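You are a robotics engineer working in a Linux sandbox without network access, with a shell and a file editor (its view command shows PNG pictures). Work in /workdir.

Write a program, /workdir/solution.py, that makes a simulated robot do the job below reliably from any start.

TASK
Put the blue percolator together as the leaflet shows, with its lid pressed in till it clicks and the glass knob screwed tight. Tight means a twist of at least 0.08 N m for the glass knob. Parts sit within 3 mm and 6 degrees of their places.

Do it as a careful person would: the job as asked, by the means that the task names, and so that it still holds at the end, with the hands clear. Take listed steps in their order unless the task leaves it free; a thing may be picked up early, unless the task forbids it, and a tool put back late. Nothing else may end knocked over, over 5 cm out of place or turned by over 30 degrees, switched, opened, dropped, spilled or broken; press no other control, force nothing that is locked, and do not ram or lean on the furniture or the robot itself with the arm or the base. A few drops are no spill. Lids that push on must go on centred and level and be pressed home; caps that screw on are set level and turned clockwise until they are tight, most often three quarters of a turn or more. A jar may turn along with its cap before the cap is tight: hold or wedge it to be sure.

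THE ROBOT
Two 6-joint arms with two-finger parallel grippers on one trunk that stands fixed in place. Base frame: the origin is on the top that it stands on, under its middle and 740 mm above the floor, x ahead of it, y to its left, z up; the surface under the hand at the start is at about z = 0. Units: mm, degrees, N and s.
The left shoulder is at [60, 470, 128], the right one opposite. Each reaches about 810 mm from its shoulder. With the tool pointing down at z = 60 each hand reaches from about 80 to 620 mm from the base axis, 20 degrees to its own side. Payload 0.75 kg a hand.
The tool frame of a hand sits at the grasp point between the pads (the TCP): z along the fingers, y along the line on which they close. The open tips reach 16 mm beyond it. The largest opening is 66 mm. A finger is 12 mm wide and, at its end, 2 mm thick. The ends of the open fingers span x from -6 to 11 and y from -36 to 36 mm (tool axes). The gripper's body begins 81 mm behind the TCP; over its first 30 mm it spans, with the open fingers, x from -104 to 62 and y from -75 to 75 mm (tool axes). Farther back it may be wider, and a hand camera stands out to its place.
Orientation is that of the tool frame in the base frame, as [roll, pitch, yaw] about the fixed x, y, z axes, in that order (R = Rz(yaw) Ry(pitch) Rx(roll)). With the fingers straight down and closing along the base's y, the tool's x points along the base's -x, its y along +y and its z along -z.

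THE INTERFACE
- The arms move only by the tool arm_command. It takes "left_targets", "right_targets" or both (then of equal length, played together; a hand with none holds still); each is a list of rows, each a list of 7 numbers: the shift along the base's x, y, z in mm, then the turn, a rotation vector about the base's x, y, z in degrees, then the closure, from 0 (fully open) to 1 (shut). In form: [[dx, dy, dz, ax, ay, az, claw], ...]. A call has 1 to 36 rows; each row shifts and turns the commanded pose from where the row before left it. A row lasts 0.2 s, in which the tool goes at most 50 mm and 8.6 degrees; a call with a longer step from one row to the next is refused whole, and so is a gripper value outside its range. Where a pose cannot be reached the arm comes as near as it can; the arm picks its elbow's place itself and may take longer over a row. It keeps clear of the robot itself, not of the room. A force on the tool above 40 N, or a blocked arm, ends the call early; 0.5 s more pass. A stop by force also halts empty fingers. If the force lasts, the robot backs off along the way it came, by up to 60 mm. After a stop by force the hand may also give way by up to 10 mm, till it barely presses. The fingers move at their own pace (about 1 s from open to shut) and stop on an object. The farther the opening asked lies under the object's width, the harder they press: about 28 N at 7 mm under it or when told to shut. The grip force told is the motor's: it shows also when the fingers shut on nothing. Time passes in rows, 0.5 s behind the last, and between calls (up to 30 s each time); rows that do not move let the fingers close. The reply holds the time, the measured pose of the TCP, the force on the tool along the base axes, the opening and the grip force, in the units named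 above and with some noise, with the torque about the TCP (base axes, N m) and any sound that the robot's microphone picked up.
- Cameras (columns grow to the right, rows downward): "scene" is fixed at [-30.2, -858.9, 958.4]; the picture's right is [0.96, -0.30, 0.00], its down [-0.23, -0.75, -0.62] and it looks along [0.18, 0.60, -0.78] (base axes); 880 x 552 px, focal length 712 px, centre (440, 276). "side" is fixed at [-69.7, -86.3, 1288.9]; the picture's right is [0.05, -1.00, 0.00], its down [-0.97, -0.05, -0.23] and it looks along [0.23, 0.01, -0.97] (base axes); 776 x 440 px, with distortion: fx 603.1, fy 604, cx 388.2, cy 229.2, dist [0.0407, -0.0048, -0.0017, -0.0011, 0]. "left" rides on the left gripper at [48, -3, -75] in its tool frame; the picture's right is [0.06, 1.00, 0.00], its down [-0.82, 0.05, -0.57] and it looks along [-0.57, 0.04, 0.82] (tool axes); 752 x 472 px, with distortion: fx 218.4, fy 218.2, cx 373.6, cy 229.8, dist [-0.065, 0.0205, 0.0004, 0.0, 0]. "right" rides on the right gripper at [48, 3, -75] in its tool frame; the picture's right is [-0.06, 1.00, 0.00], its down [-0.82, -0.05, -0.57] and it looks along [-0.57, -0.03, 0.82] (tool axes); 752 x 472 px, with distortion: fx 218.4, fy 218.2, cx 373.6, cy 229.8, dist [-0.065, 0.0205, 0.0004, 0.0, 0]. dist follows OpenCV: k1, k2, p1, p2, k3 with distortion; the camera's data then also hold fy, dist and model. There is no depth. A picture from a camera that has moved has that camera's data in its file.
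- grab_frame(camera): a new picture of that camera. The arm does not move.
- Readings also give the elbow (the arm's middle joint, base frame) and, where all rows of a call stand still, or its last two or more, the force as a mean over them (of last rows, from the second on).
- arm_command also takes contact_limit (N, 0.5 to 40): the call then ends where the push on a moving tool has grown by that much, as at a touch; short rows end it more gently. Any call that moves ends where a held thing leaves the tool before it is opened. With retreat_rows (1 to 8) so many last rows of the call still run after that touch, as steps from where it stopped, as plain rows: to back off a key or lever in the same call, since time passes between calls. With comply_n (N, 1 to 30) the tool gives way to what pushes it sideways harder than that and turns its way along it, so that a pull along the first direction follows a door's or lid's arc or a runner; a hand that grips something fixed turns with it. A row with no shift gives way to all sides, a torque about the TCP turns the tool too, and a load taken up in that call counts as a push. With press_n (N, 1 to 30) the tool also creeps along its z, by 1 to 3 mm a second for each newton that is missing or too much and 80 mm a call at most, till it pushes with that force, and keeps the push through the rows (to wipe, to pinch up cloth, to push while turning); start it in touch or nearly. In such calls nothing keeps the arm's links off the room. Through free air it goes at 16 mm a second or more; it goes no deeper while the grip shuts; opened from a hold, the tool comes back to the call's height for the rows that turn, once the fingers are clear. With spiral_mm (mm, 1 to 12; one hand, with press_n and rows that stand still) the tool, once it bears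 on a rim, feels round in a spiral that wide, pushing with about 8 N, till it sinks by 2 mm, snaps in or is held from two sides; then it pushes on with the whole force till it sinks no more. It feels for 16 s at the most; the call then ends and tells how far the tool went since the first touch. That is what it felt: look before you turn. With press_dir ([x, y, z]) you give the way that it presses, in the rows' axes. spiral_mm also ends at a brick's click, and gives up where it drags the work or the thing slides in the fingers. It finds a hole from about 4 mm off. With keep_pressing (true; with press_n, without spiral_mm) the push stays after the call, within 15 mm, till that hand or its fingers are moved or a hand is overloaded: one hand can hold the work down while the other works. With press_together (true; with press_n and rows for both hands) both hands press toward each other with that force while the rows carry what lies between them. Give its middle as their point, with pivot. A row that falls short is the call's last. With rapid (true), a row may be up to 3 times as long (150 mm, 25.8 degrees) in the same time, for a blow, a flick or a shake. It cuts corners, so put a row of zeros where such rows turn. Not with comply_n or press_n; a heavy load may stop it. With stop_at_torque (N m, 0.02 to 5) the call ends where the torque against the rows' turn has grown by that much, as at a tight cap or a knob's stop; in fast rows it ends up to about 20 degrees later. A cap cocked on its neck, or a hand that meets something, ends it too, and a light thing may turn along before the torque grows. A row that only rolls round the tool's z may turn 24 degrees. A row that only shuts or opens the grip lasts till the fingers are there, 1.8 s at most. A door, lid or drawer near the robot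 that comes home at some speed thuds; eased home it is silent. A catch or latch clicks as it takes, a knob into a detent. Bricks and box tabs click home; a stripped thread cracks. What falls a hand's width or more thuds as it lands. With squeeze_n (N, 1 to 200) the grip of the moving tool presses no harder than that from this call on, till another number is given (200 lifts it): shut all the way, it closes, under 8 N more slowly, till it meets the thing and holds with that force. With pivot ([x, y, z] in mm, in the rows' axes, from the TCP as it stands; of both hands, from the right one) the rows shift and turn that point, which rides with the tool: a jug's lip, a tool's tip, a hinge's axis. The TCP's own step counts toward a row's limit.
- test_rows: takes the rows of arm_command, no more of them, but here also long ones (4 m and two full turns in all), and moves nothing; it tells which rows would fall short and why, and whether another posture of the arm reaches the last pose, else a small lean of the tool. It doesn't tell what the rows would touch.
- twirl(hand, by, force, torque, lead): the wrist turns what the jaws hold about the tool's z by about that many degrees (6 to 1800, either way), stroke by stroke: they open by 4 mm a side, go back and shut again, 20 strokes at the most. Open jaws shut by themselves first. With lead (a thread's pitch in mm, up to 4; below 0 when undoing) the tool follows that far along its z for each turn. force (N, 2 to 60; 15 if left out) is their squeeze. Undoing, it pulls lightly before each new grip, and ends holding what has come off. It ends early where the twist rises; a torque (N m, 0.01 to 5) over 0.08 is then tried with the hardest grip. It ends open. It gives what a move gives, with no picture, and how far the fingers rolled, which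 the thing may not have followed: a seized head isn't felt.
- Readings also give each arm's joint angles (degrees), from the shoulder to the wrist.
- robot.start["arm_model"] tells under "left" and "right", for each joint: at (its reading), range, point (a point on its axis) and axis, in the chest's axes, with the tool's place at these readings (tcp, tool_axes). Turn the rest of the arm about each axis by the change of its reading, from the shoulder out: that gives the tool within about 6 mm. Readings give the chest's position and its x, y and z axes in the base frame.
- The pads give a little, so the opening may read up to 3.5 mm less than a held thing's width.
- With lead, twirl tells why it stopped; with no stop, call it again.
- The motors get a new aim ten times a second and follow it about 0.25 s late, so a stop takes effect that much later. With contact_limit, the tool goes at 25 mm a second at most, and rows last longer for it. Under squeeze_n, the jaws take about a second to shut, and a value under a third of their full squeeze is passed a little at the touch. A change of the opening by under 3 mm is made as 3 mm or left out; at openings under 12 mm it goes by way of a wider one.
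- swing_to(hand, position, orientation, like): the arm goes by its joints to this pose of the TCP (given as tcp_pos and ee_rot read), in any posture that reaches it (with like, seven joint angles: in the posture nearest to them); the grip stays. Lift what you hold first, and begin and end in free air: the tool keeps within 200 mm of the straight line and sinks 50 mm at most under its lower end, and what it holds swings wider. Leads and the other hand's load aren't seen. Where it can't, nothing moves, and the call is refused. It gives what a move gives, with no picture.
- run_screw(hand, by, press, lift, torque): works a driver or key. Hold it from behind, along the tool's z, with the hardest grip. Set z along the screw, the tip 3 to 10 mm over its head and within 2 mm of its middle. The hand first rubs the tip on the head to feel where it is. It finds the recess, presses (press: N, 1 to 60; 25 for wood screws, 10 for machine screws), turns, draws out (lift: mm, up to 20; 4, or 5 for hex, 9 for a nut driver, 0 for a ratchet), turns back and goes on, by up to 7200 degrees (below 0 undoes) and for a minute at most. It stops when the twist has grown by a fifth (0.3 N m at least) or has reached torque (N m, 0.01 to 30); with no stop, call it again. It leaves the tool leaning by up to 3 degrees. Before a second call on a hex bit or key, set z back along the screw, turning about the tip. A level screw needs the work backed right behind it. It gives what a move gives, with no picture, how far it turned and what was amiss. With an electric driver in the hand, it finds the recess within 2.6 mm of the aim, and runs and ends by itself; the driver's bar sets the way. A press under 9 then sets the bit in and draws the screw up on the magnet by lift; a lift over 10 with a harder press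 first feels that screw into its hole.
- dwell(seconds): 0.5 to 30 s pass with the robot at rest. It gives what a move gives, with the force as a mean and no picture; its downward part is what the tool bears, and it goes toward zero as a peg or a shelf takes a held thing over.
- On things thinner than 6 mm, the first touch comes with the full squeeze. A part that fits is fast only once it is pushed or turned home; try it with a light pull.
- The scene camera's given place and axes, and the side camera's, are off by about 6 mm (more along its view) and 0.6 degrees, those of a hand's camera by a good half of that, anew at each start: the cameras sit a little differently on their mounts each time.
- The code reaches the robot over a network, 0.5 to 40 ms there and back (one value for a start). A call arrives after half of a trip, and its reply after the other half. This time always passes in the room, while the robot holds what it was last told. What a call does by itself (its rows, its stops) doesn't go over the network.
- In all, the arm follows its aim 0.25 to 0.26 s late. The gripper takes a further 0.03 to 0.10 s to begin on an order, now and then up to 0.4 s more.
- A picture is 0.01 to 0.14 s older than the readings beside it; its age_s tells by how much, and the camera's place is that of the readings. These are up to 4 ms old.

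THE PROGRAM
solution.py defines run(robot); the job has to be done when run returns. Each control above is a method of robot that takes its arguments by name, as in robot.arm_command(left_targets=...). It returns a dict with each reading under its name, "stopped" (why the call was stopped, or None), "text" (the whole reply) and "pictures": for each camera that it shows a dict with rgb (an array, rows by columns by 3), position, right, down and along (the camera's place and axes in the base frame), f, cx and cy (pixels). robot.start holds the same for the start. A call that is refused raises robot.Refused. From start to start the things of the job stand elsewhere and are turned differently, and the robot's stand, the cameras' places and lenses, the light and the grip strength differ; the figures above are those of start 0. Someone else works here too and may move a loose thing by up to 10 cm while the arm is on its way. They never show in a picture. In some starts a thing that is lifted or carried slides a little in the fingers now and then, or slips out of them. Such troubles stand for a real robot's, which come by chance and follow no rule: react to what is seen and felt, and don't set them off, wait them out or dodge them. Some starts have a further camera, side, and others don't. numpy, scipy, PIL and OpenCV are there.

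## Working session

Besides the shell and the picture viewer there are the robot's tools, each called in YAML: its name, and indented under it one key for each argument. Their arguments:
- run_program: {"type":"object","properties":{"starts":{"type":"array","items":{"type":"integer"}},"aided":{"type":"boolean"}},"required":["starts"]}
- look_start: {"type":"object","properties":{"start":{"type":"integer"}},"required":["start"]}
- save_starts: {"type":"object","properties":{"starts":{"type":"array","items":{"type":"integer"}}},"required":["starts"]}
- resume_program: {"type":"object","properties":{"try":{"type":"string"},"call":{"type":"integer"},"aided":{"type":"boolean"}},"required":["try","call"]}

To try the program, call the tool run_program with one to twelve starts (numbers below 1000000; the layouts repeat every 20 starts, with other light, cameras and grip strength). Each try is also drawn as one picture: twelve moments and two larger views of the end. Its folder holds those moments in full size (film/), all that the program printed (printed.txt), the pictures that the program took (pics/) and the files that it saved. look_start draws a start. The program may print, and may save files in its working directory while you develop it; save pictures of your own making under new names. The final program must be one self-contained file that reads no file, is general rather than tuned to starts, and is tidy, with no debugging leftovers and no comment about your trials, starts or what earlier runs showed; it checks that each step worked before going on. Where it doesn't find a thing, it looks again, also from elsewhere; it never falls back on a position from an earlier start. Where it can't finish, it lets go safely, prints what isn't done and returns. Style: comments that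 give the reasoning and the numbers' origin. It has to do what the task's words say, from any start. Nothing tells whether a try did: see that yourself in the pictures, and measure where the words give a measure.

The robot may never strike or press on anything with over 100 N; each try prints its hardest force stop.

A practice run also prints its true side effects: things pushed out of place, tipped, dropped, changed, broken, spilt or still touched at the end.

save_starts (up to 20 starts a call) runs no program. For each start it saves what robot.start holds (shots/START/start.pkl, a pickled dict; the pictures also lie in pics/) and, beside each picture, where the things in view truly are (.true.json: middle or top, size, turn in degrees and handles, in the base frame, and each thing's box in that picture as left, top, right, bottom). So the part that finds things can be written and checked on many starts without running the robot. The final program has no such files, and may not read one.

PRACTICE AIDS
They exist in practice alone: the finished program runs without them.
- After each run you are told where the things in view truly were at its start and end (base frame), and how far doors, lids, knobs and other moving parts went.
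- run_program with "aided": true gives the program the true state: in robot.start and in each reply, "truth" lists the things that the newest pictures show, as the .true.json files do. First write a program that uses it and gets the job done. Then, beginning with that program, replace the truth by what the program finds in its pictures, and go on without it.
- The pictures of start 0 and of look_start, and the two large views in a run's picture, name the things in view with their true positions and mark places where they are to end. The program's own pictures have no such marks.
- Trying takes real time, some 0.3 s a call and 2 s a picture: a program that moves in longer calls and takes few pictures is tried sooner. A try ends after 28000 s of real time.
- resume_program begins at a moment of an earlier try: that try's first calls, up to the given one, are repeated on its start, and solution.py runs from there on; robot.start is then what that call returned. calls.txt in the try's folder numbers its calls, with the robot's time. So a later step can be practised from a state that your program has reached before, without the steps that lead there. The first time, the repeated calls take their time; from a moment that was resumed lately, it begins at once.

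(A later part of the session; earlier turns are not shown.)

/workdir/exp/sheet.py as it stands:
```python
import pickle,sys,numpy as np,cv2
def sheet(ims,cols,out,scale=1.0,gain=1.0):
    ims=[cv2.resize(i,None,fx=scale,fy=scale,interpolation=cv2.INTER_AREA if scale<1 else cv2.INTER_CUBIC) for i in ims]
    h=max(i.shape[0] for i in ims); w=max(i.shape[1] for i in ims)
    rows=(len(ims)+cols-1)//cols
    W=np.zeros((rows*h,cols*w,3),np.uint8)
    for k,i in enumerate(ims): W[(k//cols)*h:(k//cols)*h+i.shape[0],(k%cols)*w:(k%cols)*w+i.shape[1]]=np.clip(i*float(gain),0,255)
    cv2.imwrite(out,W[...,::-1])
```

```bash
cd /workdir && cat src/e_find.py src/f_job.py
```

```text
# ---------------------------------------------------------------- finding the things

# Seen from above, each part is a disc that is less yellow than the wooden top. Its radius and
# height, and the range of the blue and the green tint that `tint` gives on it.
DISCS = {"pot": (44, 135, (0.45, 9), (-9, 9)), "lid": (44, 11, (0.4, 1.25), (-9, 9)),
         "knob": (12, 15, (0.06, 0.5), (0.03, 0.14)), "stem": (21, 6, (0.0, 0.5), (-9, 0.035)),
         "plate": (27, 8, (0.0, 0.5), (-9, 0.035)), "basket": (27, 44, (0.0, 0.5), (-9, 0.035))}
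STANDING = np.array([1, 1, 0.05, 0.02, 0.02, 0.01])  # the doubt about a part that stands on the top


def plane(xs, ys, z):
    return np.stack(np.broadcast_arrays(xs, ys[:, None], z), -1)


def read_off(shot, image, points):
    """The image at these points (camera frame, rows by columns), nan where they don't show."""
    pixels = shot.pixels(points)
    return np.where(sample(shot.free, pixels, cv2.INTER_NEAREST) > 0, sample(image, pixels), np.nan)


def mean_of(values, axis=None):
    """The mean of what isn't nan; 0 if all is."""
    return np.nansum(values, axis) / np.maximum(np.isfinite(values).sum(axis), 1)


def tint(world, shot):
    """Notes how much bluer than the wood each pixel is, and how much greener than a grey of that tint.

    Both are logarithms of ratios to red, which shading leaves as they are.
    """
    logs = np.log(cv2.GaussianBlur(shot.rgb.astype(np.float32), (0, 0), 1.0) + 6)
    blue, green = logs[..., 2] - logs[..., 0], logs[..., 1] - logs[..., 0]
    top = carried(world.seen_from(shot), plane(np.arange(-100, 500, 10.0), np.arange(-650, 480, 10.0), 0.0))
    # Things may cover half of the top in a picture, but all are bluer than the wood.
    blue, green = (t - np.nanpercentile(read_off(shot, t, top), 35) for t in (blue, green))
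    shot.blue, shot.green = blue, green - 0.38 * blue


def right_colour(shot, name, T):
    """Whether a part at T (camera frame) has its colour, as far as it shows."""
    radius, height, *ranges = DISCS[name]
    points = carried(T, [[k * radius * way(a) + height * UP for a in range(0, 360, 20)] for k in (0.7, 0.88)])
    values = [read_off(shot, image, points) for image in (shot.blue, shot.green)]
    return np.isfinite(values[0]).sum() < 6 or all(low < np.nanmedian(v) < high
                                                   for v, (low, high) in zip(values, ranges))


def blobs(world, shot, name):
    """The likeliest places of a part, going by the colour of its disc against the wood round it."""
    radius, height = DISCS[name][:2]
    T, cell = world.seen_from(shot), radius / 6
    eye = inverse(T)[:3, 3]
    if eye[2] < height + 30:
        return []
    # Out to 60 degrees from straight down; beyond that the discs are too flat to tell.
    span = np.arange(-1.7, 1.7, cell / (eye[2] - height)) * (eye[2] - height)
    grid = plane(eye[0] + span, eye[1] + span, height)
    enamel = name in ("pot", "lid")
    values = read_off(shot, shot.blue if enamel else np.minimum(shot.blue, 0.25), carried(T, grid))
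    seen = np.isfinite(values).astype(np.float32)
    values = np.nan_to_num(values).astype(np.float32)

    def mean(size):
        share = cv2.blur(seen, (size, size))
        return np.where(share > 0.6, cv2.blur(values, (size, size)) / np.maximum(share, 0.1), np.nan)
    patch = mean(3)
    ring = np.sort([np.roll(patch, np.round(10 * way(a)[:2]).astype(int), (0, 1))
                    for a in range(0, 360, 30)], axis=0)
    # The fifth bluest of 12 patches: the part's own body may cover a few, a larger thing covers more.
    around = np.take_along_axis(ring, np.maximum(np.isfinite(ring).sum(0) * 2 // 3 - 1, 0)[None], 0)[0]
    score = np.nan_to_num(mean(9) - around)
    peaks = (score == cv2.dilate(score, np.ones((11, 11)))) & (score > (0.3 if enamel else 0.04))
    peaks &= enamel | (around < 0.13)
    places = grid[peaks][np.argsort(-score[peaks])] * [1, 1, 0]
    places = places[Room(world, but=SHAPES).clearance(places + 3 * UP) > 0]
    return [p for p in places if right_colour(shot, name, T @ pose(p))][:6]


def hollowness(shot, name, T):
    """From -1 to 1: the plate's flat top is lit evenly all round, the basket's inside is not."""
    points = carried(T, [[r * way(a) + DISCS[name][1] * UP for a in range(0, 360, 15)] for r in range(15, 24, 2)])
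    light = np.median(2 * np.log(read_off(shot, shot.image[..., 0].copy(), points)), axis=0)
    # The spread is about 0.08 on the plate and 0.29 in the basket.
    return np.clip((np.nanstd(light) - 0.15) / 0.06, -1, 1) if np.isfinite(light).sum() > 8 else 0.0


def sightings(world, shot, name):
    """Fits of a part standing on the top, each with its `place` and a `merit` that is above 0 if it is likely."""
    T, found = world.seen_from(shot), []
    axes = np.kron(np.eye(2), T[:3, :3])
    spread = axes @ np.diag([4.0, 4.0, 6.0, 2.5, 2.5, 0.01]) ** 2 @ axes.T
    for place in blobs(world, shot, name):
        fit = Match(shot, SHAPES[name], T @ pose(place), np.zeros(6), spread, world.unhidden(shot, name))
        fit.place = (inverse(T) @ fit.pose)[:3, 3] * [1, 1, 0]
        # Clutter reaches a share of about 0.35, more for the knob's short outline.
        fit.merit = (fit.share - {"basket": 0.3, "knob": 0.4}.get(name, 0.36)) * fit.whole
        taken = any(norm(world.where(n)[:2, 3] - fit.place[:2]) < SHAPES[n].radius + 10
                    for n in world.anchor if n != name and not world.holder[n])
        if fit.merit > 0 and fit.whole > 0.55 and not taken and right_colour(shot, name, fit.pose):
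            if {"basket": "plate", "plate": "basket"}.get(name) in set(SHAPES) - set(world.anchor):
                # From above, the outlines of these two are nearly alike.
                fit.merit *= hollowness(shot, name, fit.pose) * (1 if name == "basket" else -1)
            found.append(fit)
    return found


def identify(world, shots, name):
    """Finds a part that stands anywhere on the top, and enters it in the filter. False if it isn't seen."""
    fits = [fit for shot in shots for fit in sightings(world, shot, name)]
    # Views agree within about 50 mm before the arms' errors are learnt.
    support = [fit.merit + sum(f.merit for f in fits if f.shot is not fit.shot and norm(f.place - fit.place) < 50)
               for fit in fits]
    likely = [(total + fit.merit, fit) for total, fit in zip(support, fits) if total > 0.05 and fit.merit > 0]
    if not likely:
        return False
    best = max(likely, key=lambda entry: entry[0])[1]
    world.put(name, pose(best.place), STANDING * [30, 30, 1, 1, 1, 1])
    world.accept(world.match(best.shot, name, best.pose))
    for shot in shots:
        if shot is not best.shot:
            confirm(world, shot, name)
    return True


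def confirm(world, shot, name):
    """Learns from a shot if it shows the part where the filter allows it to be; returns the match if so."""
    found = world.match(shot, name)
    # A short piece of outline fits somewhere in any wide search, so it counts in a narrow one only.
    enough = found.whole > 0.6 or found.count > 22 + 14 * np.log2(max(found.reach, 1))
    # A surprise over 30 is rarer than one in 10000 for six degrees of freedom.
    if not enough or found.share < (0.27 if name == "knob" else 0.34) or found.surprise > 30:
        return None
    if name in ("lid", "knob") and not world.holder[name] and world.where(name)[2, 3] < 50:
        if not right_colour(shot, name, found.pose):
            return None
    world.accept(found)
    return found


def find_leaflet(world, shots):
    """The leaflet's pose: its foot is a 420 mm line with bare wood before it and beyond its ends."""
    xs, ys = np.arange(-100, 900, 8.0), np.arange(-1000, 1000, 8.0)
    grid = plane(xs, ys, 0.0)
    paper = mean_of(np.array([np.clip(read_off(s, s.blue, carried(world.seen_from(s), grid)) / 0.08 - 1, 0, 1)
                              for s in shots]), 0).astype(np.float32)
    best, offsets = (0.55, None), plane(*[np.arange(-280, 281, 8.0)] * 2, 0.0)
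    for yaw in range(-135, -44, 3):
        along, behind = abs(offsets @ way(yaw)), offsets @ way(yaw + 90)
        inside = (along < 205) & (behind > 0) & (behind < 35)
        before, beyond = (along < 205) & (behind < 0) & (behind > -35), (abs(along - 245) < 25) & (abs(behind) < 15)
        kernel = inside / inside.sum() - before / before.sum() - 0.6 * beyond / beyond.sum()
        score = cv2.filter2D(paper, -1, kernel) * (abs(xs - 420) < 240)
        row, column = np.unravel_index(score.argmax(), score.shape)
        if score[row, column] > best[0]:
            best = (score[row, column], pose(grid[row, column] + 96 * way(yaw + 90), turn([0, 0, yaw])))
    return best[1]


def find_handle(world, shots):
    """The heading of the pot's handle: it and the spout opposite are darker than the wood beside them."""
    # Points (r, z) on the middle lines of the handle and, with r below 0, of the spout.
    line = np.array([(70, 115), (82, 114), (92, 103), (92, 88), (92, 72), (92, 56), (84, 38), (70, 36),
                     (-68, 57), (-74, 72), (-76, 88), (-77, 104), (-84, 117), (-91, 127)], float)
    headings = np.arange(0, 360, 3)
    points = np.array([line[:, :1] * way(h) + line[:, 1:] * UP for h in headings])
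    darkness = []
    for shot in shots:
        T = world.seen_from(shot, "pot")
        eye, flat = inverse(T)[:3, 3], points.reshape(-1, 3)
        covered = SHAPES["pot"].hides(flat, eye, 3) | SHAPES["pot"].hides(flat, 2 * flat - eye, 3)
        red = np.log(read_off(shot, shot.image[..., 0].copy(), carried(T, points)))
        red[covered.reshape(red.shape)] = np.nan
        darkness.append(np.clip(np.minimum(np.roll(red, 4, 0), np.roll(red, -4, 0)) - red, 0, 0.3))
    return float(headings[np.nansum(darkness, axis=(0, 2)).argmax()])


# ---------------------------------------------------------------- the job

# Views from 320 mm up, as bearing and distance from the shoulder and heading off the bearing.
# The first round shows nearly all that the arms reach twice; the second looks from elsewhere.
VIEWS = [{"left": [(-30, 230, -40), (-30, 370, 40), (-75, 420, -40), (-60, 230, -40), (-90, 230, 40)],
          "right": [(-45, 230, -40), (-15, 230, -40), (30, 230, 0), (30, 230, 40), (45, 370, 40), (90, 230, 40)]},
         {"left": [(-15, 370, -40), (-45, 400, 0), (-75, 230, -40), (-105, 330, 0)],
          "right": [(-60, 300, -40), (15, 230, -40), (15, 360, 0), (45, 230, 40), (90, 380, 0)]}]

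# Doubts about a part in the tool frame: just after a grasp, from one look to the next, after a slide.
GRASPED = np.array([1.2, 0.5, 1.2, 1.5, 2.0, 0.1])
CREEP = np.array([0.4, 0.05, 0.4, 0.3, 0.8, 0.0])
SLID = np.array([3.0, 0.3, 4.0, 2.0, 7.0, 0.0])


class Job:
    def __init__(self, robot):
        self.world = World()
        self.arms = {side: Arm(robot, side, self.world) for side in SHOULDER}
        self.done = []  # the parts that sit in their places

    # ------------------------------------------------------------ going about and looking

    def held(self, arm):
        return next((name for name, side in self.world.holder.items() if side == arm.side), None)

    def with_pot(self):
        return [name for name in ["pot"] + self.done if name in self.world.anchor]

    def travel(self, arm, goal):
        """Takes a hand to a pose, with the other one out of the way."""
        for other in self.arms.values():
            if other is not arm:
                self.park(other)
        self.go(arm, goal)

    def go(self, arm, goal):
        points, name = hand_points(arm.gap), self.held(arm)
        if name:
            points = np.vstack([points, part_points(name, self.world.where(name))])
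        arm.follow(route(arm.side, arm.tool, goal, Room(self.world), points))

    def park(self, arm):
        if norm(gap_between(arm.tool, PARK[arm.side])) > 45:
            self.go(arm, PARK[arm.side])

    def look(self, arm, fingers=False):
        """Takes a picture and learns from it; the shot's `seen` names the parts that it confirmed."""
        world, shot, held = self.world, arm.shoot(), self.held(arm)
        if fingers and not held:  # they show where the camera sits on the hand
            found = world.match(shot, "tool")
            if found.share > 0.6:
                world.accept(found)
        world.mask_fingers(shot)
        tint(world, shot)
        shot.seen = set()
        if held:
            for doubt in (CREEP, SLID):
                world.doubt([held], doubt)
                if confirm(world, shot, held):
                    shot.seen.add(held)
                    break
        far = {name: norm(world.seen_from(shot, name)[:3, 3]) for name in world.anchor if not world.holder[name]}
        shot.seen |= {name for name in sorted(far, key=far.get) if far[name] < 550 and confirm(world, shot, name)}
        return shot

    def sight(self, arm, names, fingers=False):
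        """Looks at parts that stand together, and makes sure that they still are where they were."""
        world, shot = self.world, self.look(arm, fingers)
        if shot.seen & set(names):
            return shot
        world.doubt(names, [6, 6, 0, 0, 0, 0])
        shot.seen |= {name for name in names if confirm(world, shot, name)}
        if shot.seen & set(names):
            return shot
        for name in names:
            world.forget(name)
        self.recognise([shot], names[:1])
        raise Setback("the %s isn't where it was" % names[0])

    def recognise(self, shots, names):
        """Enters those of these parts that the shots show."""
        world = self.world
        for name in names:
            if name not in world.anchor and identify(world, shots, name) and name == "pot":
                world.handles = range(0, 360, 20)
                for inner in self.done[-1:] if "lid" in self.done else self.done:
                    self.seat(inner, GRIPS[inner].seat)
        if "pot" in world.anchor and len(world.handles) > 2 and len(shots) > 3:
            handle = find_handle(world, shots)
            world.handles = [handle, handle + 180]

    def find(self, needed):
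        """Looks over the top until these parts are found; if the first round fails, nothing loose is trusted."""
        world = self.world
        for views in VIEWS + VIEWS[:1]:
            if all(name in world.anchor for name in needed):
                return
            shots = []
            for side, stops in views.items():
                arm = self.arms[side]
                for bearing, distance, off in stops:
                    self.travel(arm, from_polar(side, np.r_[bearing, distance, 320, off, 0, 0, 0]))
                    shots.append(self.look(arm, fingers=True))
            loose = [name for name in DISCS if name not in self.done and not world.holder.get(name)]
            for name in set(loose[1:]) - set().union(*(shot.seen for shot in shots)):
                if views is VIEWS[0]:
                    world.forget(name)
            self.recognise(shots, [name for name in loose if name in ("pot", "lid")])
            if world.leaflet is None:
                world.leaflet = find_leaflet(world, shots)
            self.recognise(shots, loose)
        missing = [name for name in needed if name not in world.anchor]
        if missing:
            raise Failed("can't find the " + " or the ".join(missing))

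    # ------------------------------------------------------------ taking and leaving a part

    def grasp(self, arm, name, hold, heading):
        """From just over a part, closes the fingers on it."""
        world, over = self.world, SHAPES[name].height - GRIPS[name].tip

        def at(up):
            return tool_for(hold, world.where(name)[:3, 3] + up * UP, heading)
        arm.approach(at(over + 5), TIP, 0.8)
        if not arm.lower(at(4), TIP, 6, 0.9) or not arm.lower(at(0.3), TIP, 2, 0.7):
            if -arm.miss(at(0), TIP)[2] > 2.5:
                raise Setback("the fingers met something above the %s" % name)
        self.look(arm)
        if norm(arm.miss(at(0), TIP)[:2]) > 4:
            raise Setback("the %s isn't between the fingers" % name)
        arm.grip(0)
        if abs(arm.gap - GRIPS[name].width) > 2.5:
            raise Setback("the fingers closed to %.0f mm, which isn't the %s" % (arm.gap, name))
        taken = inverse(arm.tool) @ world.where(name)
        taken[1, 3] = -taken[1, 2] * GRIPS[name].tip  # the fingers draw it to their middle
        world.put(name, taken, GRASPED, holder=arm.side)

    def pick(self, arm, name, tilt):
        world, hold, over = self.world, hold_for(name, tilt), SHAPES[name].height - GRIPS[name].tip
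        planned = world.where(name)[:3, 3]
        heading = stance_on_top(Room(world, but=[name]), arm.side, name, hold, planned)[1]
        arm.grip(GRIPS[name].opening)
        self.travel(arm, tool_for(hold, planned + (over + HOVER) * UP, heading))
        self.sight(arm, [name], fingers=True)
        arm.move([tool_for(hold, world.where(name)[:3, 3] + (over + up) * UP, heading) for up in (HOVER - 15, NEAR)])
        self.sight(arm, [name])
        self.grasp(arm, name, hold, heading)
        arm.rise(35)
        self.check_hold(arm, name)
        self.look(arm)

    def check_hold(self, arm, name):
        if arm.gap < GRIPS[name].width - 5:
            raise Setback("the %s has left the fingers" % name)

    def let_go(self, arm, name):
        """Opens the fingers and draws them up until they are over the part."""
        arm.ease()
        self.world.put(name, arm.tool @ self.world.where(name), [2, 2, 2, 1, 1, 0.1])
        arm.grip(GRIPS[name].opening if name != "stem" else 24)
        arm.rise(SHAPES[name].height - GRIPS[name].tip + NEAR + 5)

    def put_down(self, arm, name, spot):
        """Stands the held part on the top, at this spot or else at the nearest free one."""
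        world, room = self.world, Room(self.world)
        spots = sorted(free_spots(room, name), key=lambda s: norm(s - arm.tool[:3, 3]))
        for spot in ([] if spot is None else [spot]) + spots:
            heading = stance_on_top(room, arm.side, name, world.where(name), spot)[1]
            if heading is not None and room.clearance(spot + 3 * UP) > SHAPES[name].radius + 25:
                break
        else:
            raise Failed("there is no room to put the %s down" % name)

        def at(up):
            return tool_for(world.where(name), spot + up * UP, heading)
        self.travel(arm, at(30))
        self.look(arm)
        self.check_hold(arm, name)
        foot = world.where(name)[:3, 3]
        arm.approach(at(12), foot, 2.0)
        arm.lower(at(-12), foot, 2.0, 2.0, force=3.5)
        self.let_go(arm, name)
        world.put(name, pose(world.where(name)[:3, 3] * [1, 1, 0]), STANDING * [3, 3, 1, 1, 1, 1])
        self.sight(arm, [name])

    # ------------------------------------------------------------ putting a part in

    def seat(self, name, height):
        """Enters a part as sitting on the pot's axis."""
        self.world.put(name, pose([*self.world.where("pot")[:2, 3], height]), [0.8, 0.8, 1.5, 0.7, 0.7, 0.1], on="pot")

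    def fit(self, arm, name, heading):
        """Brings the held part over its mouth, lines it up by two looks, and lowers it until it bears."""
        world, grip, (base, height) = self.world, GRIPS[name], MOUTH[name]

        def over(up, ahead=0.0):
            return tool_for(world.where(name), carried(world.where(base), height * UP) + up * UP + ahead * way(heading),
                            heading)

        def seated(up):
            return tool_for(world.where(name), np.r_[world.where("pot")[:2, 3], grip.seat + up], heading)
        # The part hides what is right under it, so the first look is taken from beside the mouth.
        self.travel(arm, over(16, grip.aside))
        self.check_hold(arm, name)
        self.sight(arm, self.with_pot())
        arm.move([over(14)])
        self.look(arm)
        self.check_hold(arm, name)
        foot = world.where(name)[:3, 3]
        arm.approach(over(4), foot, 1.0 if name == "stem" else 0.35)
        if name == "stem":  # it has 18 mm of room in the mouth, but a narrow well to find in the floor
            sunk = arm.lower(seated(24), foot, 15, 1.5)
            if sunk:
                self.look(arm)
                foot = world.where(name)[:3, 3]
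                arm.approach(seated(12), foot, 0.6)
        elif name in ("basket", "plate"):
            sunk = arm.lower(over(-7), foot, 2, 0.35) and arm.lower(seated(5), foot, 6, 0.8)
        else:
            sunk = True
        if sunk:
            arm.lower(seated(-7), foot, 2, 0.5)
        above = (arm.tool @ world.where(name))[2, 3] - grip.seat
        if above > 3.5:
            arm.rise(max(0.0, carried(world.where(base), height * UP)[2] - grip.seat - above) + 20)
            world.doubt(self.with_pot(), [2, 2, 0, 0, 0, 0])
            raise Setback("the %s stuck %.0f mm above its seat" % (name, above))
        if name == "lid":
            self.press_home(arm, seated(-20), foot)
        if name == "knob":
            self.screw(arm, heading)
        self.let_go(arm, name)
        self.done.append(name)
        self.check_seat(arm, name)

    def press_home(self, arm, goal, foot):
        """Pushes the lid until it clicks; a push fit takes up to 25 N."""
        arm.sounds.clear()
        arm.lower(goal, foot, 1.5, 0.7, force=29, until=lambda: clicked(arm))

    def screw(self, arm, heading):
        """Turns the knob in stroke by stroke, until it is tight."""
        world, hold = self.world, hold_for("knob", 0)
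        free = None
        for _ in range(8):
            place = (arm.tool @ world.where("knob"))[:3, 3]
            stroke = knob_stroke(Room(world, but=SHAPES), arm.side, hold, place)
            tight, free = self.twist(arm, heading, stroke[-1], free)
            if tight:
                return
            height = (arm.tool @ world.where("knob"))[2, 3]
            self.let_go(arm, "knob")
            world.doubt(self.with_pot(), [1.5, 1.5, 0, 0, 0, 0])
            self.seat("knob", height)
            over = (SHAPES["knob"].height - GRIPS["knob"].tip + NEAR) * UP
            heading = stroke[0]
            arm.follow([tool_for(hold, place + over + 10 * UP, h) for h in stroke[::-1]]
                       + [tool_for(hold, place + over, heading)])
            self.sight(arm, self.with_pot())
            self.grasp(arm, "knob", hold, heading)
        raise Failed("the knob doesn't get tight")

    def twist(self, arm, heading, last, free):
        """One stroke about the knob's own axis, pressing lightly; tells whether the torque rose."""
        world = self.world
        hold = world.where("knob")
        foot, place = hold[:3, 3], (arm.tool @ hold)[:3, 3]
        torques = []
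        while heading > last + 1:
            step = min(15.0, heading - last)
            place[2] = (arm.tool @ hold)[2, 3]
            start = world.reading_for(arm.side, tool_for(hold, place, heading))
            fix = arm.sideways(place - carried(arm.tool, foot), 0.4)
            fix[2] = -np.clip((arm.drag + 5 - arm.force) / STIFFNESS / 2, -0.8, 1.2)
            aims = [nudged(arm.aim, gap_between(start, world.reading_for(arm.side, tool_for(hold, place, heading - k * step)))
                           + k * np.r_[fix, 0, 0, 0]) for k in np.linspace(0, 1, 5)[1:]]
            arm.send(aims)
            heading -= step
            torques.append(arm.torque)
            if free is None and len(torques) == 5:
                free = float(np.median(torques))
            if free is not None and arm.torque > free + TIGHT:
                return True, free
        return False, free

    def check_seat(self, arm, name):
        world = self.world
        self.seat(name, GRIPS[name].seat)
        if name == "lid":
            for inner in ("stem", "basket", "plate"):
                world.forget(inner)
        self.look(arm)

    # ------------------------------------------------------------ the whole

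    def recover(self):
        """After a setback: gives up what has left the fingers, and draws the hands up."""
        for arm in self.arms.values():
            name = self.held(arm)
            if name and arm.gap < GRIPS[name].width - 5:
                self.world.forget(name)
            if not self.held(arm) and arm.claw == 1:
                arm.grip(arm.gap + 10)
            if arm.tool[2, 3] < 200:
                arm.rise(min(70.0, 210 - arm.tool[2, 3]))

    def add(self, name):
        """Gets one part into its place, starting afresh from what is known after each setback."""
        world, setbacks = self.world, 0
        while name not in self.done:
            try:
                self.find(["pot", name])
                spot = None
                if not world.holder[name]:
                    side, tilt, spot = plan(world, name)
                    self.pick(self.arms[side], name, tilt)
                arm = self.arms[world.holder[name]]
                heading = stance_at_pot(world, arm.side, name, world.where(name))[1]
                if spot is None and heading is not None:
                    self.fit(arm, name, heading)
                else:
                    self.put_down(arm, name, spot)
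            except Setback as what:
                setbacks += 1
                print("Setback: %s." % what)
                if setbacks > 6:
                    raise Failed("too many setbacks with the " + name) from what
                self.recover()


TIGHT = 0.13


def clicked(arm):
    return any("snap" in sound or "click" in sound for sound in arm.sounds)


def run(robot):
    job = Job(robot)
    try:
        for arm in job.arms.values():
            arm.rise(min(60.0, max(0.0, 320 - arm.tool[2, 3])))
        for name in GRIPS:
            job.add(name)
    except Failed as why:
        print("Not done: %s." % why)
    for arm in job.arms.values():
        job.park(arm)
```

```bash
cd /workdir && cat dev/hooks.py dev/sh.py dev/off.py dev/t1.py dev/t2.py
```

```text
# ======== development hooks (not part of the final program)
import pickle, time, os, copy, traceback
np.set_printoptions(precision=1,suppress=True,linewidth=200)
NAMES={'percolator pot':'pot','pump stem':'stem','percolator basket':'basket','spreader plate':'plate','percolator lid':'lid','glass knob':'knob','leaflet':'leaflet'}
LOG=[]
def log(*a): LOG.append('%4d '%SPY.n+' '.join(str(x) for x in a))
class Spy:
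    def __init__(s,robot):
        global SPY; SPY=s
        s.r=robot; s.start=robot.start; s.Refused=robot.Refused; s.n=0; s.truth={}; s.calls=[]; s.shots=[]; s.states=[]; s.note(robot.start); s.t=0
        if not {'left','right'}<=set(robot.start.get('pictures',{})) or 'left_tcp_pos' not in robot.start:
            s.start=dict(robot.dwell(seconds=.5)); s.start['pictures']={}; s.n=3
            for c in ('left','right'): r=robot.grab_frame(camera=c); s.note(r); s.start['pictures'].update(r['pictures'])
    def note(s,r):
        s.fresh=set()
        for t in r.get('truth') or []:
            if t['name'] in NAMES: s.truth[NAMES[t['name']]]=t; s.fresh.add(NAMES[t['name']])
    def __getattr__(s,name):
        f=getattr(s.r,name)
        def g(**kw):
            r=f(**kw); s.n+=1; s.note(r); s.t=r.get('t',s.t)
            s.calls.append((s.n,name,kw,{k:v for k,v in r.items() if k!='pictures'}))
            if name!='grab_frame':
                extra=[l for l in r['text'].split('\n') if not l.startswith(('t:','left_','right_','chest','left joints allow','right joints allow','stops so far'))]
                if r.get('stopped') or extra: log('   !!',r.get('stopped'),' | '.join(extra)[:300])
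            return r
        return g
def dev_draw(shot,ms,tag,n):
    im=((shot.rgb/255)**.75*255).astype(np.uint8); z=2
    out=cv2.resize(im[:430,126:626],None,fx=z,fy=z,interpolation=cv2.INTER_CUBIC)
    for name,m,ok in ms:
        if m.count:
            for q in m.project(m.shift)[0]: cv2.circle(out,tuple(np.round(((q-[126,0]+.5)*z-.5)*16).astype(int)),14,(255,0,0) if ok else (255,255,0),-1,cv2.LINE_AA,4)
    out=out[::-1,::-1].copy()
    t='%d %s '%(n,tag)+' '.join('%s %.2f'%(a,m.share) for a,m,ok in ms if m.count)
    cv2.putText(out,t,(4,24),0,.8,(0,0,0),4); cv2.putText(out,t,(4,24),0,.8,(255,255,0),2)
    os.makedirs('dbg',exist_ok=True); cv2.imwrite('dbg/%04d.jpg'%n,out[...,::-1],[1,85])
def tr(n):
    t=SPY.truth.get(n); return '' if not t else '{%s %s t%s y%.0f z%s}'%(n,t['centre'][:2],t['tilt'],t['yaw'],t['foot_top_z'][0])
MS=[]; STACK=[]
_match,_accept=World.match,World.accept
def match_(self,shot,name,last=None):
    m=_match(self,shot,name,last); MS.append([name,m,False]); return m
def accept_(self,m):
    _accept(self,m)
    for e in MS:
        if e[1] is m: e[2]=True
World.match,World.accept=match_,accept_
_look=Job.look
def look_(self,arm,fingers=False):
    W=self.world; MS.clear(); before=copy.deepcopy((W.x,W.P,W.anchor,W.holder,W.leaflet,W.handles))
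    s=_look(self,arm,fingers); h=self.held(arm); tag=STACK[-1] if STACK else ''
    log('  look',' '.join('%s%s %.2f/%d/s%.0f'%('' if ok else '~',n,m.share,m.count,m.surprise) for n,m,ok in MS if m.count and (n!='tool' or not ok)),
        ('| hand %s lean %s gap %.1f %s'%(W.where(h)[:3,3],np.degrees(W.where(h)[:2,2]),arm.gap,tr(h))) if h else '')
    dev_draw(s,list(MS),tag,SPY.n); SPY.shots.append((SPY.n,tag,arm.side,s.mount,s.gap,before,copy.deepcopy(SPY.truth)))
    return s
Job.look=look_
def traced(cls,name,after=None,save=False):
    f=getattr(cls,name)
    def g(self,*a,**k):
        if cls is Job and name!='find': log(name,*[x.side if isinstance(x,Arm) else x for x in a if not(isinstance(x,np.ndarray) and x.ndim>1)]); STACK.append(name)
        if save: SPY.states.append((SPY.n,name,dev_state(self)))
        n=SPY.n
        try: r=f(self,*a,**k)
        finally:
            if cls is Job and name!='find': STACK.pop()
        if after and SPY.n>n: after(self,r,SPY.n-n,*a)
        return r
    setattr(cls,name,g)
def dev_state(job):
    W=job.world
    return copy.deepcopy(dict(world=W.__dict__,job={k:v for k,v in job.__dict__.items() if k not in('world','arms')},arms={s:{k:v for k,v in a.__dict__.items() if k not in('robot','world')} for s,a in job.arms.items()}))
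def dev_restore(job,run,n):
    st=[s for s in pickle.load(open('/workdir/runs/%s/calls.pkl'%run,'rb'))[2] if s[0]==n][0][2]
    job.world.__dict__.update(st['world']); job.__dict__.update(st['job'])
    for s,a in job.arms.items(): a.__dict__.update(st['arms'][s])
def found(job,r,k,needed):
    W=job.world; log('found',' '.join('%s %s'%(n,(W.where(n)[:2,3]-SPY.truth[n]['centre'][:2]) if n in SPY.truth else W.where(n)[:2,3]) for n in W.anchor if not W.holder[n]),'handle',list(W.handles)[:1],'leaflet',None if W.leaflet is None else W.leaflet[:2,3],tr('pot'))
traced(Job,'find',found)
for n_ in ('pick','fit','put_down','screw','recover','press_home','add'): traced(Job,n_,save=True)
traced(Job,'check_seat',lambda j,r,k,arm,n:log('  seat',j.world.where(n)[:3,3]-j.world.where('pot')[:3,3],'lean %.1f'%lean_of(j.world.where(n)),tr(n),tr('pot')))
traced(Arm,'approach',lambda a,r,k,goal,pt,w:log('  approach',k,'calls',a.miss(goal,pt),'drag %.1f'%a.drag))
traced(Arm,'lower',lambda a,r,k,goal,pt,*x:log('  lower',r,k,'calls',a.miss(goal,pt),'F %.1f drag %.1f'%(a.force,a.drag)))
_twist=Job.twist
def twist_(self,arm,*a):
    k=len(SPY.calls); r=_twist(self,arm,*a); C=[c[3] for c in SPY.calls[k:] if c[1]=='arm_command']
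    log('  twist',r,'\n        tq',' '.join('%d'%round(100*c[arm.side+'_wrist_torque'][2]) for c in C),'\n        Fz',' '.join('%.0f'%c[arm.side+'_ft_force'][2] for c in C),'\n        z ',' '.join('%.1f'%c[arm.side+'_tcp_pos'][2] for c in C),'gap',arm.gap)
    if SPY.truth: SPY.grab_frame(camera=arm.side); log('   ',tr('knob'),tr('lid'),tr('pot'))
    return r
Job.twist=twist_
_print=print
def print(*a): log('PRINT',*a); _print(SPY.n,*a)
_run=run
def run(robot):
    spy=Spy(robot); t0=time.time()
    try: _run(spy)
    except Exception: log(traceback.format_exc()); _print(traceback.format_exc()[-600:])
    finally:
        _print('calls',spy.n,'t',spy.t,'real %.0f'%(time.time()-t0))
        pickle.dump((spy.calls,spy.shots,spy.states),open('calls.pkl','wb')); open('log.txt','w').write('\n'.join(LOG)+'\n')
import sys,glob,cv2
sys.path.insert(0,'/workdir/exp'); from sheet import sheet
run=sorted(glob.glob('/workdir/runs/'+sys.argv[1]+'*'))[-1]; F=sorted(glob.glob(run+'/dbg/*.jpg'))
sel=sys.argv[2:]
if sel and '-' in sel[0]: a,b=map(int,sel[0].split('-')); F=[f for f in F if a<=int(f[-8:-4])<=b]
elif sel: F=[f for f in F if str(int(f[-8:-4])) in sel]
cols=1 if len(F)==1 else 2 if len(F)<=4 else 3 if len(F)<=9 else 4
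sheet([cv2.imread(f)[...,::-1] for f in F],cols,'/workdir/tmp/a.png',scale=min(1,1.5/cols)); print(len(F))
# offline helpers
import sys,glob,pickle,time,os
os.environ.setdefault('OMP_NUM_THREADS','1'); os.environ.setdefault('OPENBLAS_NUM_THREADS','1')
sys.path.insert(0,'/workdir/exp')
exec(compile(''.join(open(f).read() for f in sorted(glob.glob('/workdir/src/*.py'))),'all_src','exec'))
from sheet import sheet
np.set_printoptions(precision=2,suppress=True,linewidth=200)
NAMES={'percolator pot':'pot','pump stem':'stem','percolator basket':'basket','spreader plate':'plate','percolator lid':'lid','glass knob':'knob','leaflet':'leaflet'}
def load(run):
    L=pickle.load(open(f'/workdir/runs/{run}/log.pkl','rb')); M={}
    for sd in ('left','right'):
        A=[inverse(read_pose(l['state'],sd))@camera_pose(l['pictures'][sd]) for l in L if sd in l['pictures']]
        if A: A=np.mean(A,0); M[sd]=pose(A[:3,3],nearest_rotation(A[:3,:3]))
    S=[]
    for l in L:
        c=list(l['pictures'])[0]
        s=Shot(l['pictures'][c],c,M[c],l['state'][c+'_finger_gap']) if c in M else None; S.append(s)
    T={NAMES[t['name']]:t for l in L for t in l.get('truth',[])}
    import json
    for f in glob.glob('/workdir/shots/%d/pics/*.true.json'%(int(run.split('start')[1])%20)):
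        for t in json.load(open(f))['things']: T.setdefault(NAMES[t['name']],t)
    return S,T
def draw(shot,ms,crop=None,zoom=3,gam=.7,mask=False):
    im=((shot.rgb/255)**gam*255).astype(np.uint8)
    if mask: im[shot.free==0]=im[shot.free==0]//2+np.array([0,60,0],np.uint8)
    P=[m.project(m.shift)[0] for m in ms]
    if crop is None and sum(map(len,P)):
        A=np.vstack(P); c=(A.min(0)+A.max(0))/2; h=max(np.ptp(A,axis=0).max()/2+8,24); crop=(c[0]-h,c[1]-h,2*h,2*h); zoom=200/h
    if crop is None: crop=(176,0,400,400); zoom=1
    x0,y0,w,h=crop
    out=cv2.warpAffine(im,np.array([[zoom,0,-x0*zoom],[0,zoom,-y0*zoom]],float),(int(round(w*zoom)),int(round(h*zoom))),flags=cv2.INTER_CUBIC)
    for p in P:
        for q in p: cv2.circle(out,tuple(np.round((q-[x0,y0])*zoom*16).astype(int)),16,(255,0,0),-1,cv2.LINE_AA,4)
    return out
def label(im,t):
    cv2.putText(im,t,(4,16),0,.5,(0,0,0),3); cv2.putText(im,t,(4,16),0,.5,(255,255,0),1); return im
import json
def picture(run,n,cam):
    f=f'/workdir/runs/{run}/pics/%03d_{cam}'%n; p=json.load(open(f+'.json')); p['rgb']=cv2.imread(f+'.png')[...,::-1]; return p
def load2(run,want=lambda n,tag:True):
    out=[]; calls,shots=pickle.load(open(f'/workdir/runs/{run}/calls.pkl','rb'))[:2]
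    files=sorted(k for k in (int(os.path.basename(f).split('_')[0]) for f in glob.glob(f'/workdir/runs/{run}/pics/*.png')) if k)
    grabs=[c[0] for c in calls if c[1]=='grab_frame']; file=dict(zip(grabs[::-1],files[::-1]))
    for n,tag,side,mount,gap,before,truth in shots:
        if not want(n,tag): continue
        k=max(c[0] for c in calls if c[1]=='grab_frame' and c[0]<=n and c[2]['camera']==side)
        s=Shot(picture(run,file[k],side),side,mount,gap); W=World(); W.x,W.P,W.anchor,W.holder=before[:4]; W.mask_fingers(s)
        s.n,s.tag,s.W,s.truth,s.run=n,tag,W,truth,run; out.append(s)
    return out
exec(open('/workdir/dev/off.py').read())
def truth(k):
    T={}
    for f in glob.glob('/workdir/shots/%d/pics/*.true.json'%k):
        for t in json.load(open(f))['things']: T.setdefault(NAMES[t['name']],t)
    return T
for k in map(int,sys.argv[1:]):
    T=truth(k); W=World(); t0=time.time()
    for n in SHAPES: W.put(n,pose([*T[n]['centre'][:2],0]),STANDING)
    W.leaflet=pose([*T['leaflet']['centre'][:2],0],turn([0,0,T['leaflet']['yaw']])); W.handles=[T['pot']['yaw'],T['pot']['yaw']+180]
    o=[]
    for n in GRIPS:
        t=n+':'
        for leg in range(4):
            try: side,tilt,spot=plan(W,n)
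            except Failed: t+=' FAIL'; break
            h=hold_for(n,tilt); p=W.where(n)[:3,3]; c,hd=stance_on_top(Room(W,[n]),side,n,h,p)
            t+=' %s%+.0f h%.0f c%.0f'%(side[0],tilt,hd-heading_of(p-SHOULDER[side]),c)
            if spot is None: t+='>c%.0f'%stance_at_pot(W,side,n,h)[0]; break
            t+='>(%d,%d)'%tuple(spot[:2]); W.put(n,pose(spot),STANDING)
        W.put(n,shifted(W.where('pot'),z=GRIPS[n].seat),STANDING); o.append(t)
    print(k,'%.0fs'%(time.time()-t0),' | '.join(o))
exec(open('/workdir/dev/off.py').read())
run=sys.argv[1]; S=load2(run,lambda n,tag:n<72); T=S[10].truth
for BIAS in map(float,sys.argv[2:]):
    W=World(); t0=time.time()
    for s in S[:11]:
        m=W.match(s,'tool')
        if m.share>.6: W.accept(m)
        W.mask_fingers(s); tint(W,s)
    t1=time.time()
    for n in DISCS:
        identify(W,S[:11],n)
        if n=='lid': W.leaflet=find_leaflet(W,S[:11])
    print('BIAS',BIAS,'%.0fs %.0fs'%(t1-t0,time.time()-t1),' '.join('%s %s±%s'%(n,np.round(W.where(n)[:2,3]-T[n]['centre'][:2]),np.round(np.sqrt(np.diag(W.P)[W.slots[n][:2]]))) for n in W.anchor))
    print('   ',np.round(W.x[23:46]/ARM_ERRORS,1))
    for s in S[11:12]+S[-3:]:
        t1=time.time(); W.mask_fingers(s); tint(W,s); o=''
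        for n in sorted(W.anchor,key=lambda n:norm(W.seen_from(s,n)[:3,3])):
            m=W.match(s,n); ok=confirm(W,s,n)
            if m.count: o+=' %s%s %.2f/%d/s%.0f'%('' if ok else '~',n,m.share,m.count,m.surprise)
        print('  ',s.n,o,'%.1fs'%(time.time()-t1))
    print('   ',np.round(W.x[23:46]/ARM_ERRORS,1))
```

```bash
cd /workdir && cat runs/015_start13/log.txt | cut -c1-220
```

```text
   0 add stem
   4   look  
   7   look  
  10   look  
  13   look  
  16   look  
  20   look  
  23   look  
  26   look  
  29   look  
  32   look  
  35   look  
  35 found pot [-5.8 -6.9] lid [-5.9 -8.6] knob [-10.9 -10.2] stem [-4.7 -5.8] plate [-3.2 -3.2] basket [-5.3 -5.3] handle [168.0] leaflet [ 506.8 -487. ] {pot [57.0, -263.0] t0 y173 z0.0}
  35 pick right stem 0
  39   look ~stem 0.18/151/s4 ~basket 0.33/222/s27 ~plate 0.25/61/s18 
  39 PRINT Setback: the stem isn't where it was.
  39 recover
  39 pick right stem 0
  43   look ~stem 0.31/150/s5 ~basket 0.34/221/s23 ~plate 0.22/26/s3 
  43 PRINT Setback: the stem isn't where it was.
  43 recover
  43 pick right stem 0
  47   look ~stem 0.32/150/s2 ~basket 0.32/221/s18 ~plate 0.27/38/s3 
  47 PRINT Setback: the stem isn't where it was.
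  47 recover
  47 pick right stem 0
  51   look ~stem 0.29/150/s2 ~basket 0.60/222/s49 ~plate 0.38/46/s31 
  51 PRINT Setback: the stem isn't where it was.
  51 recover
  51 pick right stem 0
  55   look stem 0.36/150/s2 ~basket 0.33/221/s11 ~plate 0.31/46/s21 
  58   look stem 0.38/152/s10 ~basket 0.64/222/s47 ~plate 0.50/21/s28 
  63   approach 5 calls [ 0.6 -0.  -0.9] drag 4.0
  66   lower True 3 calls [ 0.5 -1.  -0.4] F 3.5 drag 4.2
  68   lower True 2 calls [ 0.9  0.3 -0.7] F 3.9 drag 4.0
  70   look stem 0.38/152/s3 ~basket 0.67/222/s53 
  75   look stem 0.53/114/s10 ~basket 0.67/222/s44 ~plate 0.47/115/s32 | hand [  3.5   0.2 136. ] lean [-0.1 -0.2] gap 7.6 {stem [240.0, -81.0] t0 y-135 z35.0}
  75 fit right stem 92.35972658322832
  78   look stem 0.45/115/s8 pot 0.68/171/s10 lid 0.68/166/s25 | hand [  4.4   0.1 134.3] lean [-0.  -0.3] gap 7.6 {stem [61.0, -261.0] t0 y-109 z160.0}
  81   look stem 0.47/115/s6 pot 0.74/175/s1 lid 0.71/166/s6 | hand [  4.6   0.1 132.7] lean [0.1 0.1] gap 7.6 {stem [59.0, -262.0] t1 y-109 z150.0}
  85   approach 4 calls [-0.4  0.9  0. ] drag 5.7
  94   lower True 9 calls [-0.4 -0.3 -0.4] F 4.0 drag 4.3
  96   look stem 0.55/117/s4 pot 0.74/115/s21 lid 0.51/108/s6 | hand [  4.4   0.  131.8] lean [0.8 0.3] gap 7.6 {stem [59.0, -263.0] t1 y-109 z27.0}
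  99   approach 3 calls [-0.2  0.4 -0.1] drag 4.0
 106   lower False 7 calls [-0.1 -0.7 -7.5] F 13.4 drag 3.8
 110 check_seat right stem
 112   look stem 0.51/149/s3 pot 0.77/121/s1 basket 0.34/51/s16 lid 0.50/147/s2 ~plate 0.27/16/s1 
 112   seat [0.  0.2 5.1] lean 0.9 {stem [58.0, -264.0] t0 y-106 z4.0} {pot [57.0, -263.0] t0 y173 z0.0}
 112 add basket
 112 pick right basket 0
 116   look basket 0.50/208/s11 plate 0.55/139/s3 
 119   look ~basket 0.07/180/s2 plate 0.61/135/s9 
 119 PRINT Setback: the basket isn't where it was.
 119 recover
 121 pick right basket 0
 125   look basket 0.57/203/s3 ~lid 0.53/23/s3 plate 0.82/24/s10 
 128   look basket 0.46/183/s5 plate 0.65/24/s10 
 132   approach 4 calls [ 0.5 -0.8 -0.5] drag 4.0
 136   lower True 4 calls [0.7 0.5 0.6] F 4.4 drag 4.6
 138   lower True 2 calls [0.6 0.6 0.2] F 3.5 drag 4.4
 140   look basket 0.45/165/s8 plate 0.48/35/s1 
 145   look basket 0.53/141/s1 | hand [ 3.8 -0.  44. ] lean [0.8 0.1] gap 13.6 {basket [172.0, -134.0] t0 y79 z34.0}
 145 fit right basket 92.5165664351528
 148   look basket 0.51/142/s3 stem 0.39/126/s7 pot 0.78/84/s6 lid 0.61/121/s1 | hand [ 4.1  0.1 43.6] lean [0.6 0.2] gap 13.6 {basket [59.0, -223.0] t1 y100 z156.0}
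 151   look basket 0.64/142/s0 ~stem 0.41/20/s1 pot 0.71/98/s1 lid 0.64/166/s4 | hand [ 4.2  0.1 43.5] lean [0.5 0.1] gap 13.6 {basket [59.0, -261.0] t1 y100 z153.0}
 157   approach 6 calls [0.3 0.1 1.3] drag 4.2
 164   lower True 7 calls [0.4 0.2 0.2] F 3.8 drag 4.6
 173   lower True 9 calls [-0.2 -1.  -0.5] F 4.1 drag 4.3
 177   lower False 4 calls [-0.2 -1.3 -6.6] F 11.9 drag 4.6
 181 check_seat right basket
 183   look basket 0.71/146/s2 stem 0.48/59/s1 pot 0.76/115/s0 lid 0.63/96/s3 ~plate 0.26/16/s2 
 183   seat [ 0.1  0.6 75.7] lean 0.8 {basket [59.0, -264.0] t0 y97 z76.0} {pot [57.0, -263.0] t0 y173 z0.0}
 183 add plate
 183 pick right plate 0
 187   look plate 0.52/137/s16 
 190   look plate 0.58/134/s7 
 195   approach 5 calls [-0.7  0.4 -0.2] drag 3.9
 198   lower True 3 calls [-1.   0.4  0.2] F 3.7 drag 3.9
 200   lower True 2 calls [-0.2  0.6  0. ] F 3.7 drag 3.7
 202   look plate 0.46/123/s8 
 207   look plate 0.59/98/s0 | hand [ 4.4 -0.  26.6] lean [-1.4 -0.1] gap 19.0 {plate [179.0, 45.0] t0 y128 z34.0}
 207 fit right plate 92.4620732541326
 210   look plate 0.56/100/s9 basket 0.74/118/s0 stem 0.37/56/s5 pot 0.73/72/s1 lid 0.62/64/s1 | hand [ 5.   0.  26.6] lean [0.8 0. ] gap 19.0 {plate [58.0, -221.0] t1 y144 z162.0}
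 213   look plate 0.49/99/s3 basket 0.69/58/s0 pot 0.72/104/s1 lid 0.55/147/s1 | hand [ 5.3 -0.  26. ] lean [ 0.2 -0.2] gap 19.0 {plate [57.0, -261.0] t2 y144 z151.0}
 230   approach 17 calls [0.3 0.  1.4] drag 3.5
 241   lower True 11 calls [-0.1  0.3 -0.2] F 3.2 drag 3.3
 243   lower True 2 calls [ 0.3  0.2 -0.6] F 4.4 drag 3.8
 248   lower False 5 calls [ 0.4 -2.2 -5.5] F 13.4 drag 3.5
 252 check_seat right plate
 254   look plate 0.71/106/s5 stem 0.54/51/s3 pot 0.80/137/s0 lid 0.57/131/s2 
 254   seat [ -0.5  -0.3 116. ] lean 1.4 {plate [58.0, -264.0] t0 y143 z116.0} {pot [57.0, -263.0] t0 y173 z0.0}
 254 add lid
 254 pick right lid 0
 258   look lid 0.42/166/s16 
 261   look lid 0.37/154/s10 
 264   approach 3 calls [0.7 0.  0. ] drag 4.8
 266   lower True 2 calls [ 0.1 -0.6 -0.1] F 5.9 drag 4.7
 268   lower True 2 calls [ 0.  -0.6 -0.6] F 3.7 drag 4.5
 270   look lid 0.34/150/s9 
 275   look lid 0.66/131/s6 | hand [ 6.4 -0.1 37.4] lean [1.9 0.6] gap 33.2 {lid [329.0, -304.0] t0 y-141 z34.0}
 275 fit right lid 92.33749239954346
 278   look lid 0.62/132/s0 plate 0.80/30/s3 pot 0.87/44/s4 | hand [ 6.6 -0.1 37.3] lean [1.8 0.5] gap 33.2 {lid [55.0, -218.0] t1 y-80 z151.0}
 281   look lid 0.63/131/s0 | hand [ 6.4 -0.1 37.5] lean [1.8 0.5] gap 33.2 {lid [59.0, -262.0] t1 y-80 z142.0}
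 285   approach 4 calls [-0.3 -0.3 -0.2] drag 3.8
 292   lower False 7 calls [ 0.2 -0.3 -7.3] F 12.5 drag 3.6
 292 press_home right [ 6.4 -0.1 37.5]
 296    !! None heard: snap
 296   lower True 4 calls [  0.   -0.7 -16.7] F 16.7 drag 4.1
 300 check_seat right lid
 302   look lid 0.64/155/s6 
 302   seat [ -0.2  -1.2 128.6] lean 1.4 {lid [58.0, -265.0] t0 y-75 z129.0} {pot [57.0, -265.0] t0 y174 z0.0}
 302 add knob
 302 pick right knob 0
 306   look knob 0.46/53/s11 
 309   look knob 0.41/53/s13 
 312   approach 3 calls [0.8 0.4 0.2] drag 5.3
 316   lower True 4 calls [0.4 0.8 0.8] F 4.6 drag 5.0
 318   lower True 2 calls [0.3 0.8 0.3] F 4.6 drag 4.8
 320   look knob 0.38/63/s4 
 325   look knob 0.54/43/s1 | hand [ 4.5 -0.1 29.3] lean [1.3 0.2] gap 31.6 {knob [302.0, -593.0] t0 y-48 z35.0}
 325 fit right knob 242.47690610270814
 329   look knob 0.65/41/s9 lid 0.61/135/s10 | hand [ 4.4 -0.  28. ] lean [2. 1.] gap 31.6 {knob [45.0, -294.0] t3 y-137 z171.0}
 332   look knob 0.54/43/s2 lid 0.68/93/s5 | hand [ 5.  -0.1 28. ] lean [1.1 1.4] gap 31.6 {knob [57.0, -270.0] t1 y-136 z167.0}
 340   approach 8 calls [-0.1 -0.   2. ] drag 4.2
 349   lower False 9 calls [-0.7 -0.4 -6.7] F 12.3 drag 4.2
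 349 screw right 242.47690610270814
 369   twist (False, 0.02) 
        tq 2 6 1 6 2 1 4 3 1 3 -1 2 1 5 1 -1 2 1 1 -6 
        Fz 8 8 8 9 8 10 10 12 6 11 6 11 8 10 6 6 7 9 6 11 
        z  181.9 181.4 181.1 180.9 180.6 180.4 180.3 180.1 179.8 179.6 179.5 179.4 178.7 178.7 178.5 178.4 178.2 178.2 178.3 178.2 gap 31.2
 370     {knob [61.0, -263.0] t0 y-73 z151.0} {lid [61.0, -263.0] t0 y-73 z129.0} {pot [60.0, -263.0] t0 y176 z0.0}
 377   look knob 0.65/53/s7 lid 0.75/87/s6 
 381   approach 4 calls [-0.4  0.7 -1.1] drag 4.6
 385   lower True 4 calls [-0.4  1.2  0.3] F 3.7 drag 4.4
 387   lower True 2 calls [-0.2 -0.4 -0.2] F 3.5 drag 4.2
 389   look knob 0.39/61/s3 lid 0.82/73/s4 
 395   twist (True, 0.02) 
        tq 2 2 7 14 34 
        Fz 9 6 5 11 9 
        z  177.8 177.6 177.4 177.3 176.7 gap 31.2
 396     {knob [59.0, -261.0] t0 y-145 z150.0} {lid [59.0, -261.0] t0 y-84 z129.0} {pot [58.0, -260.0] t0 y167 z0.0}
 399 check_seat right knob
 401   look knob 0.55/53/s2 ~lid 0.16/100/s0 
 401   seat [ -0.1   0.7 154.3] lean 0.1 {knob [59.0, -261.0] t0 y-145 z150.0} {pot [58.0, -260.0] t0 y167 z0.0}
```

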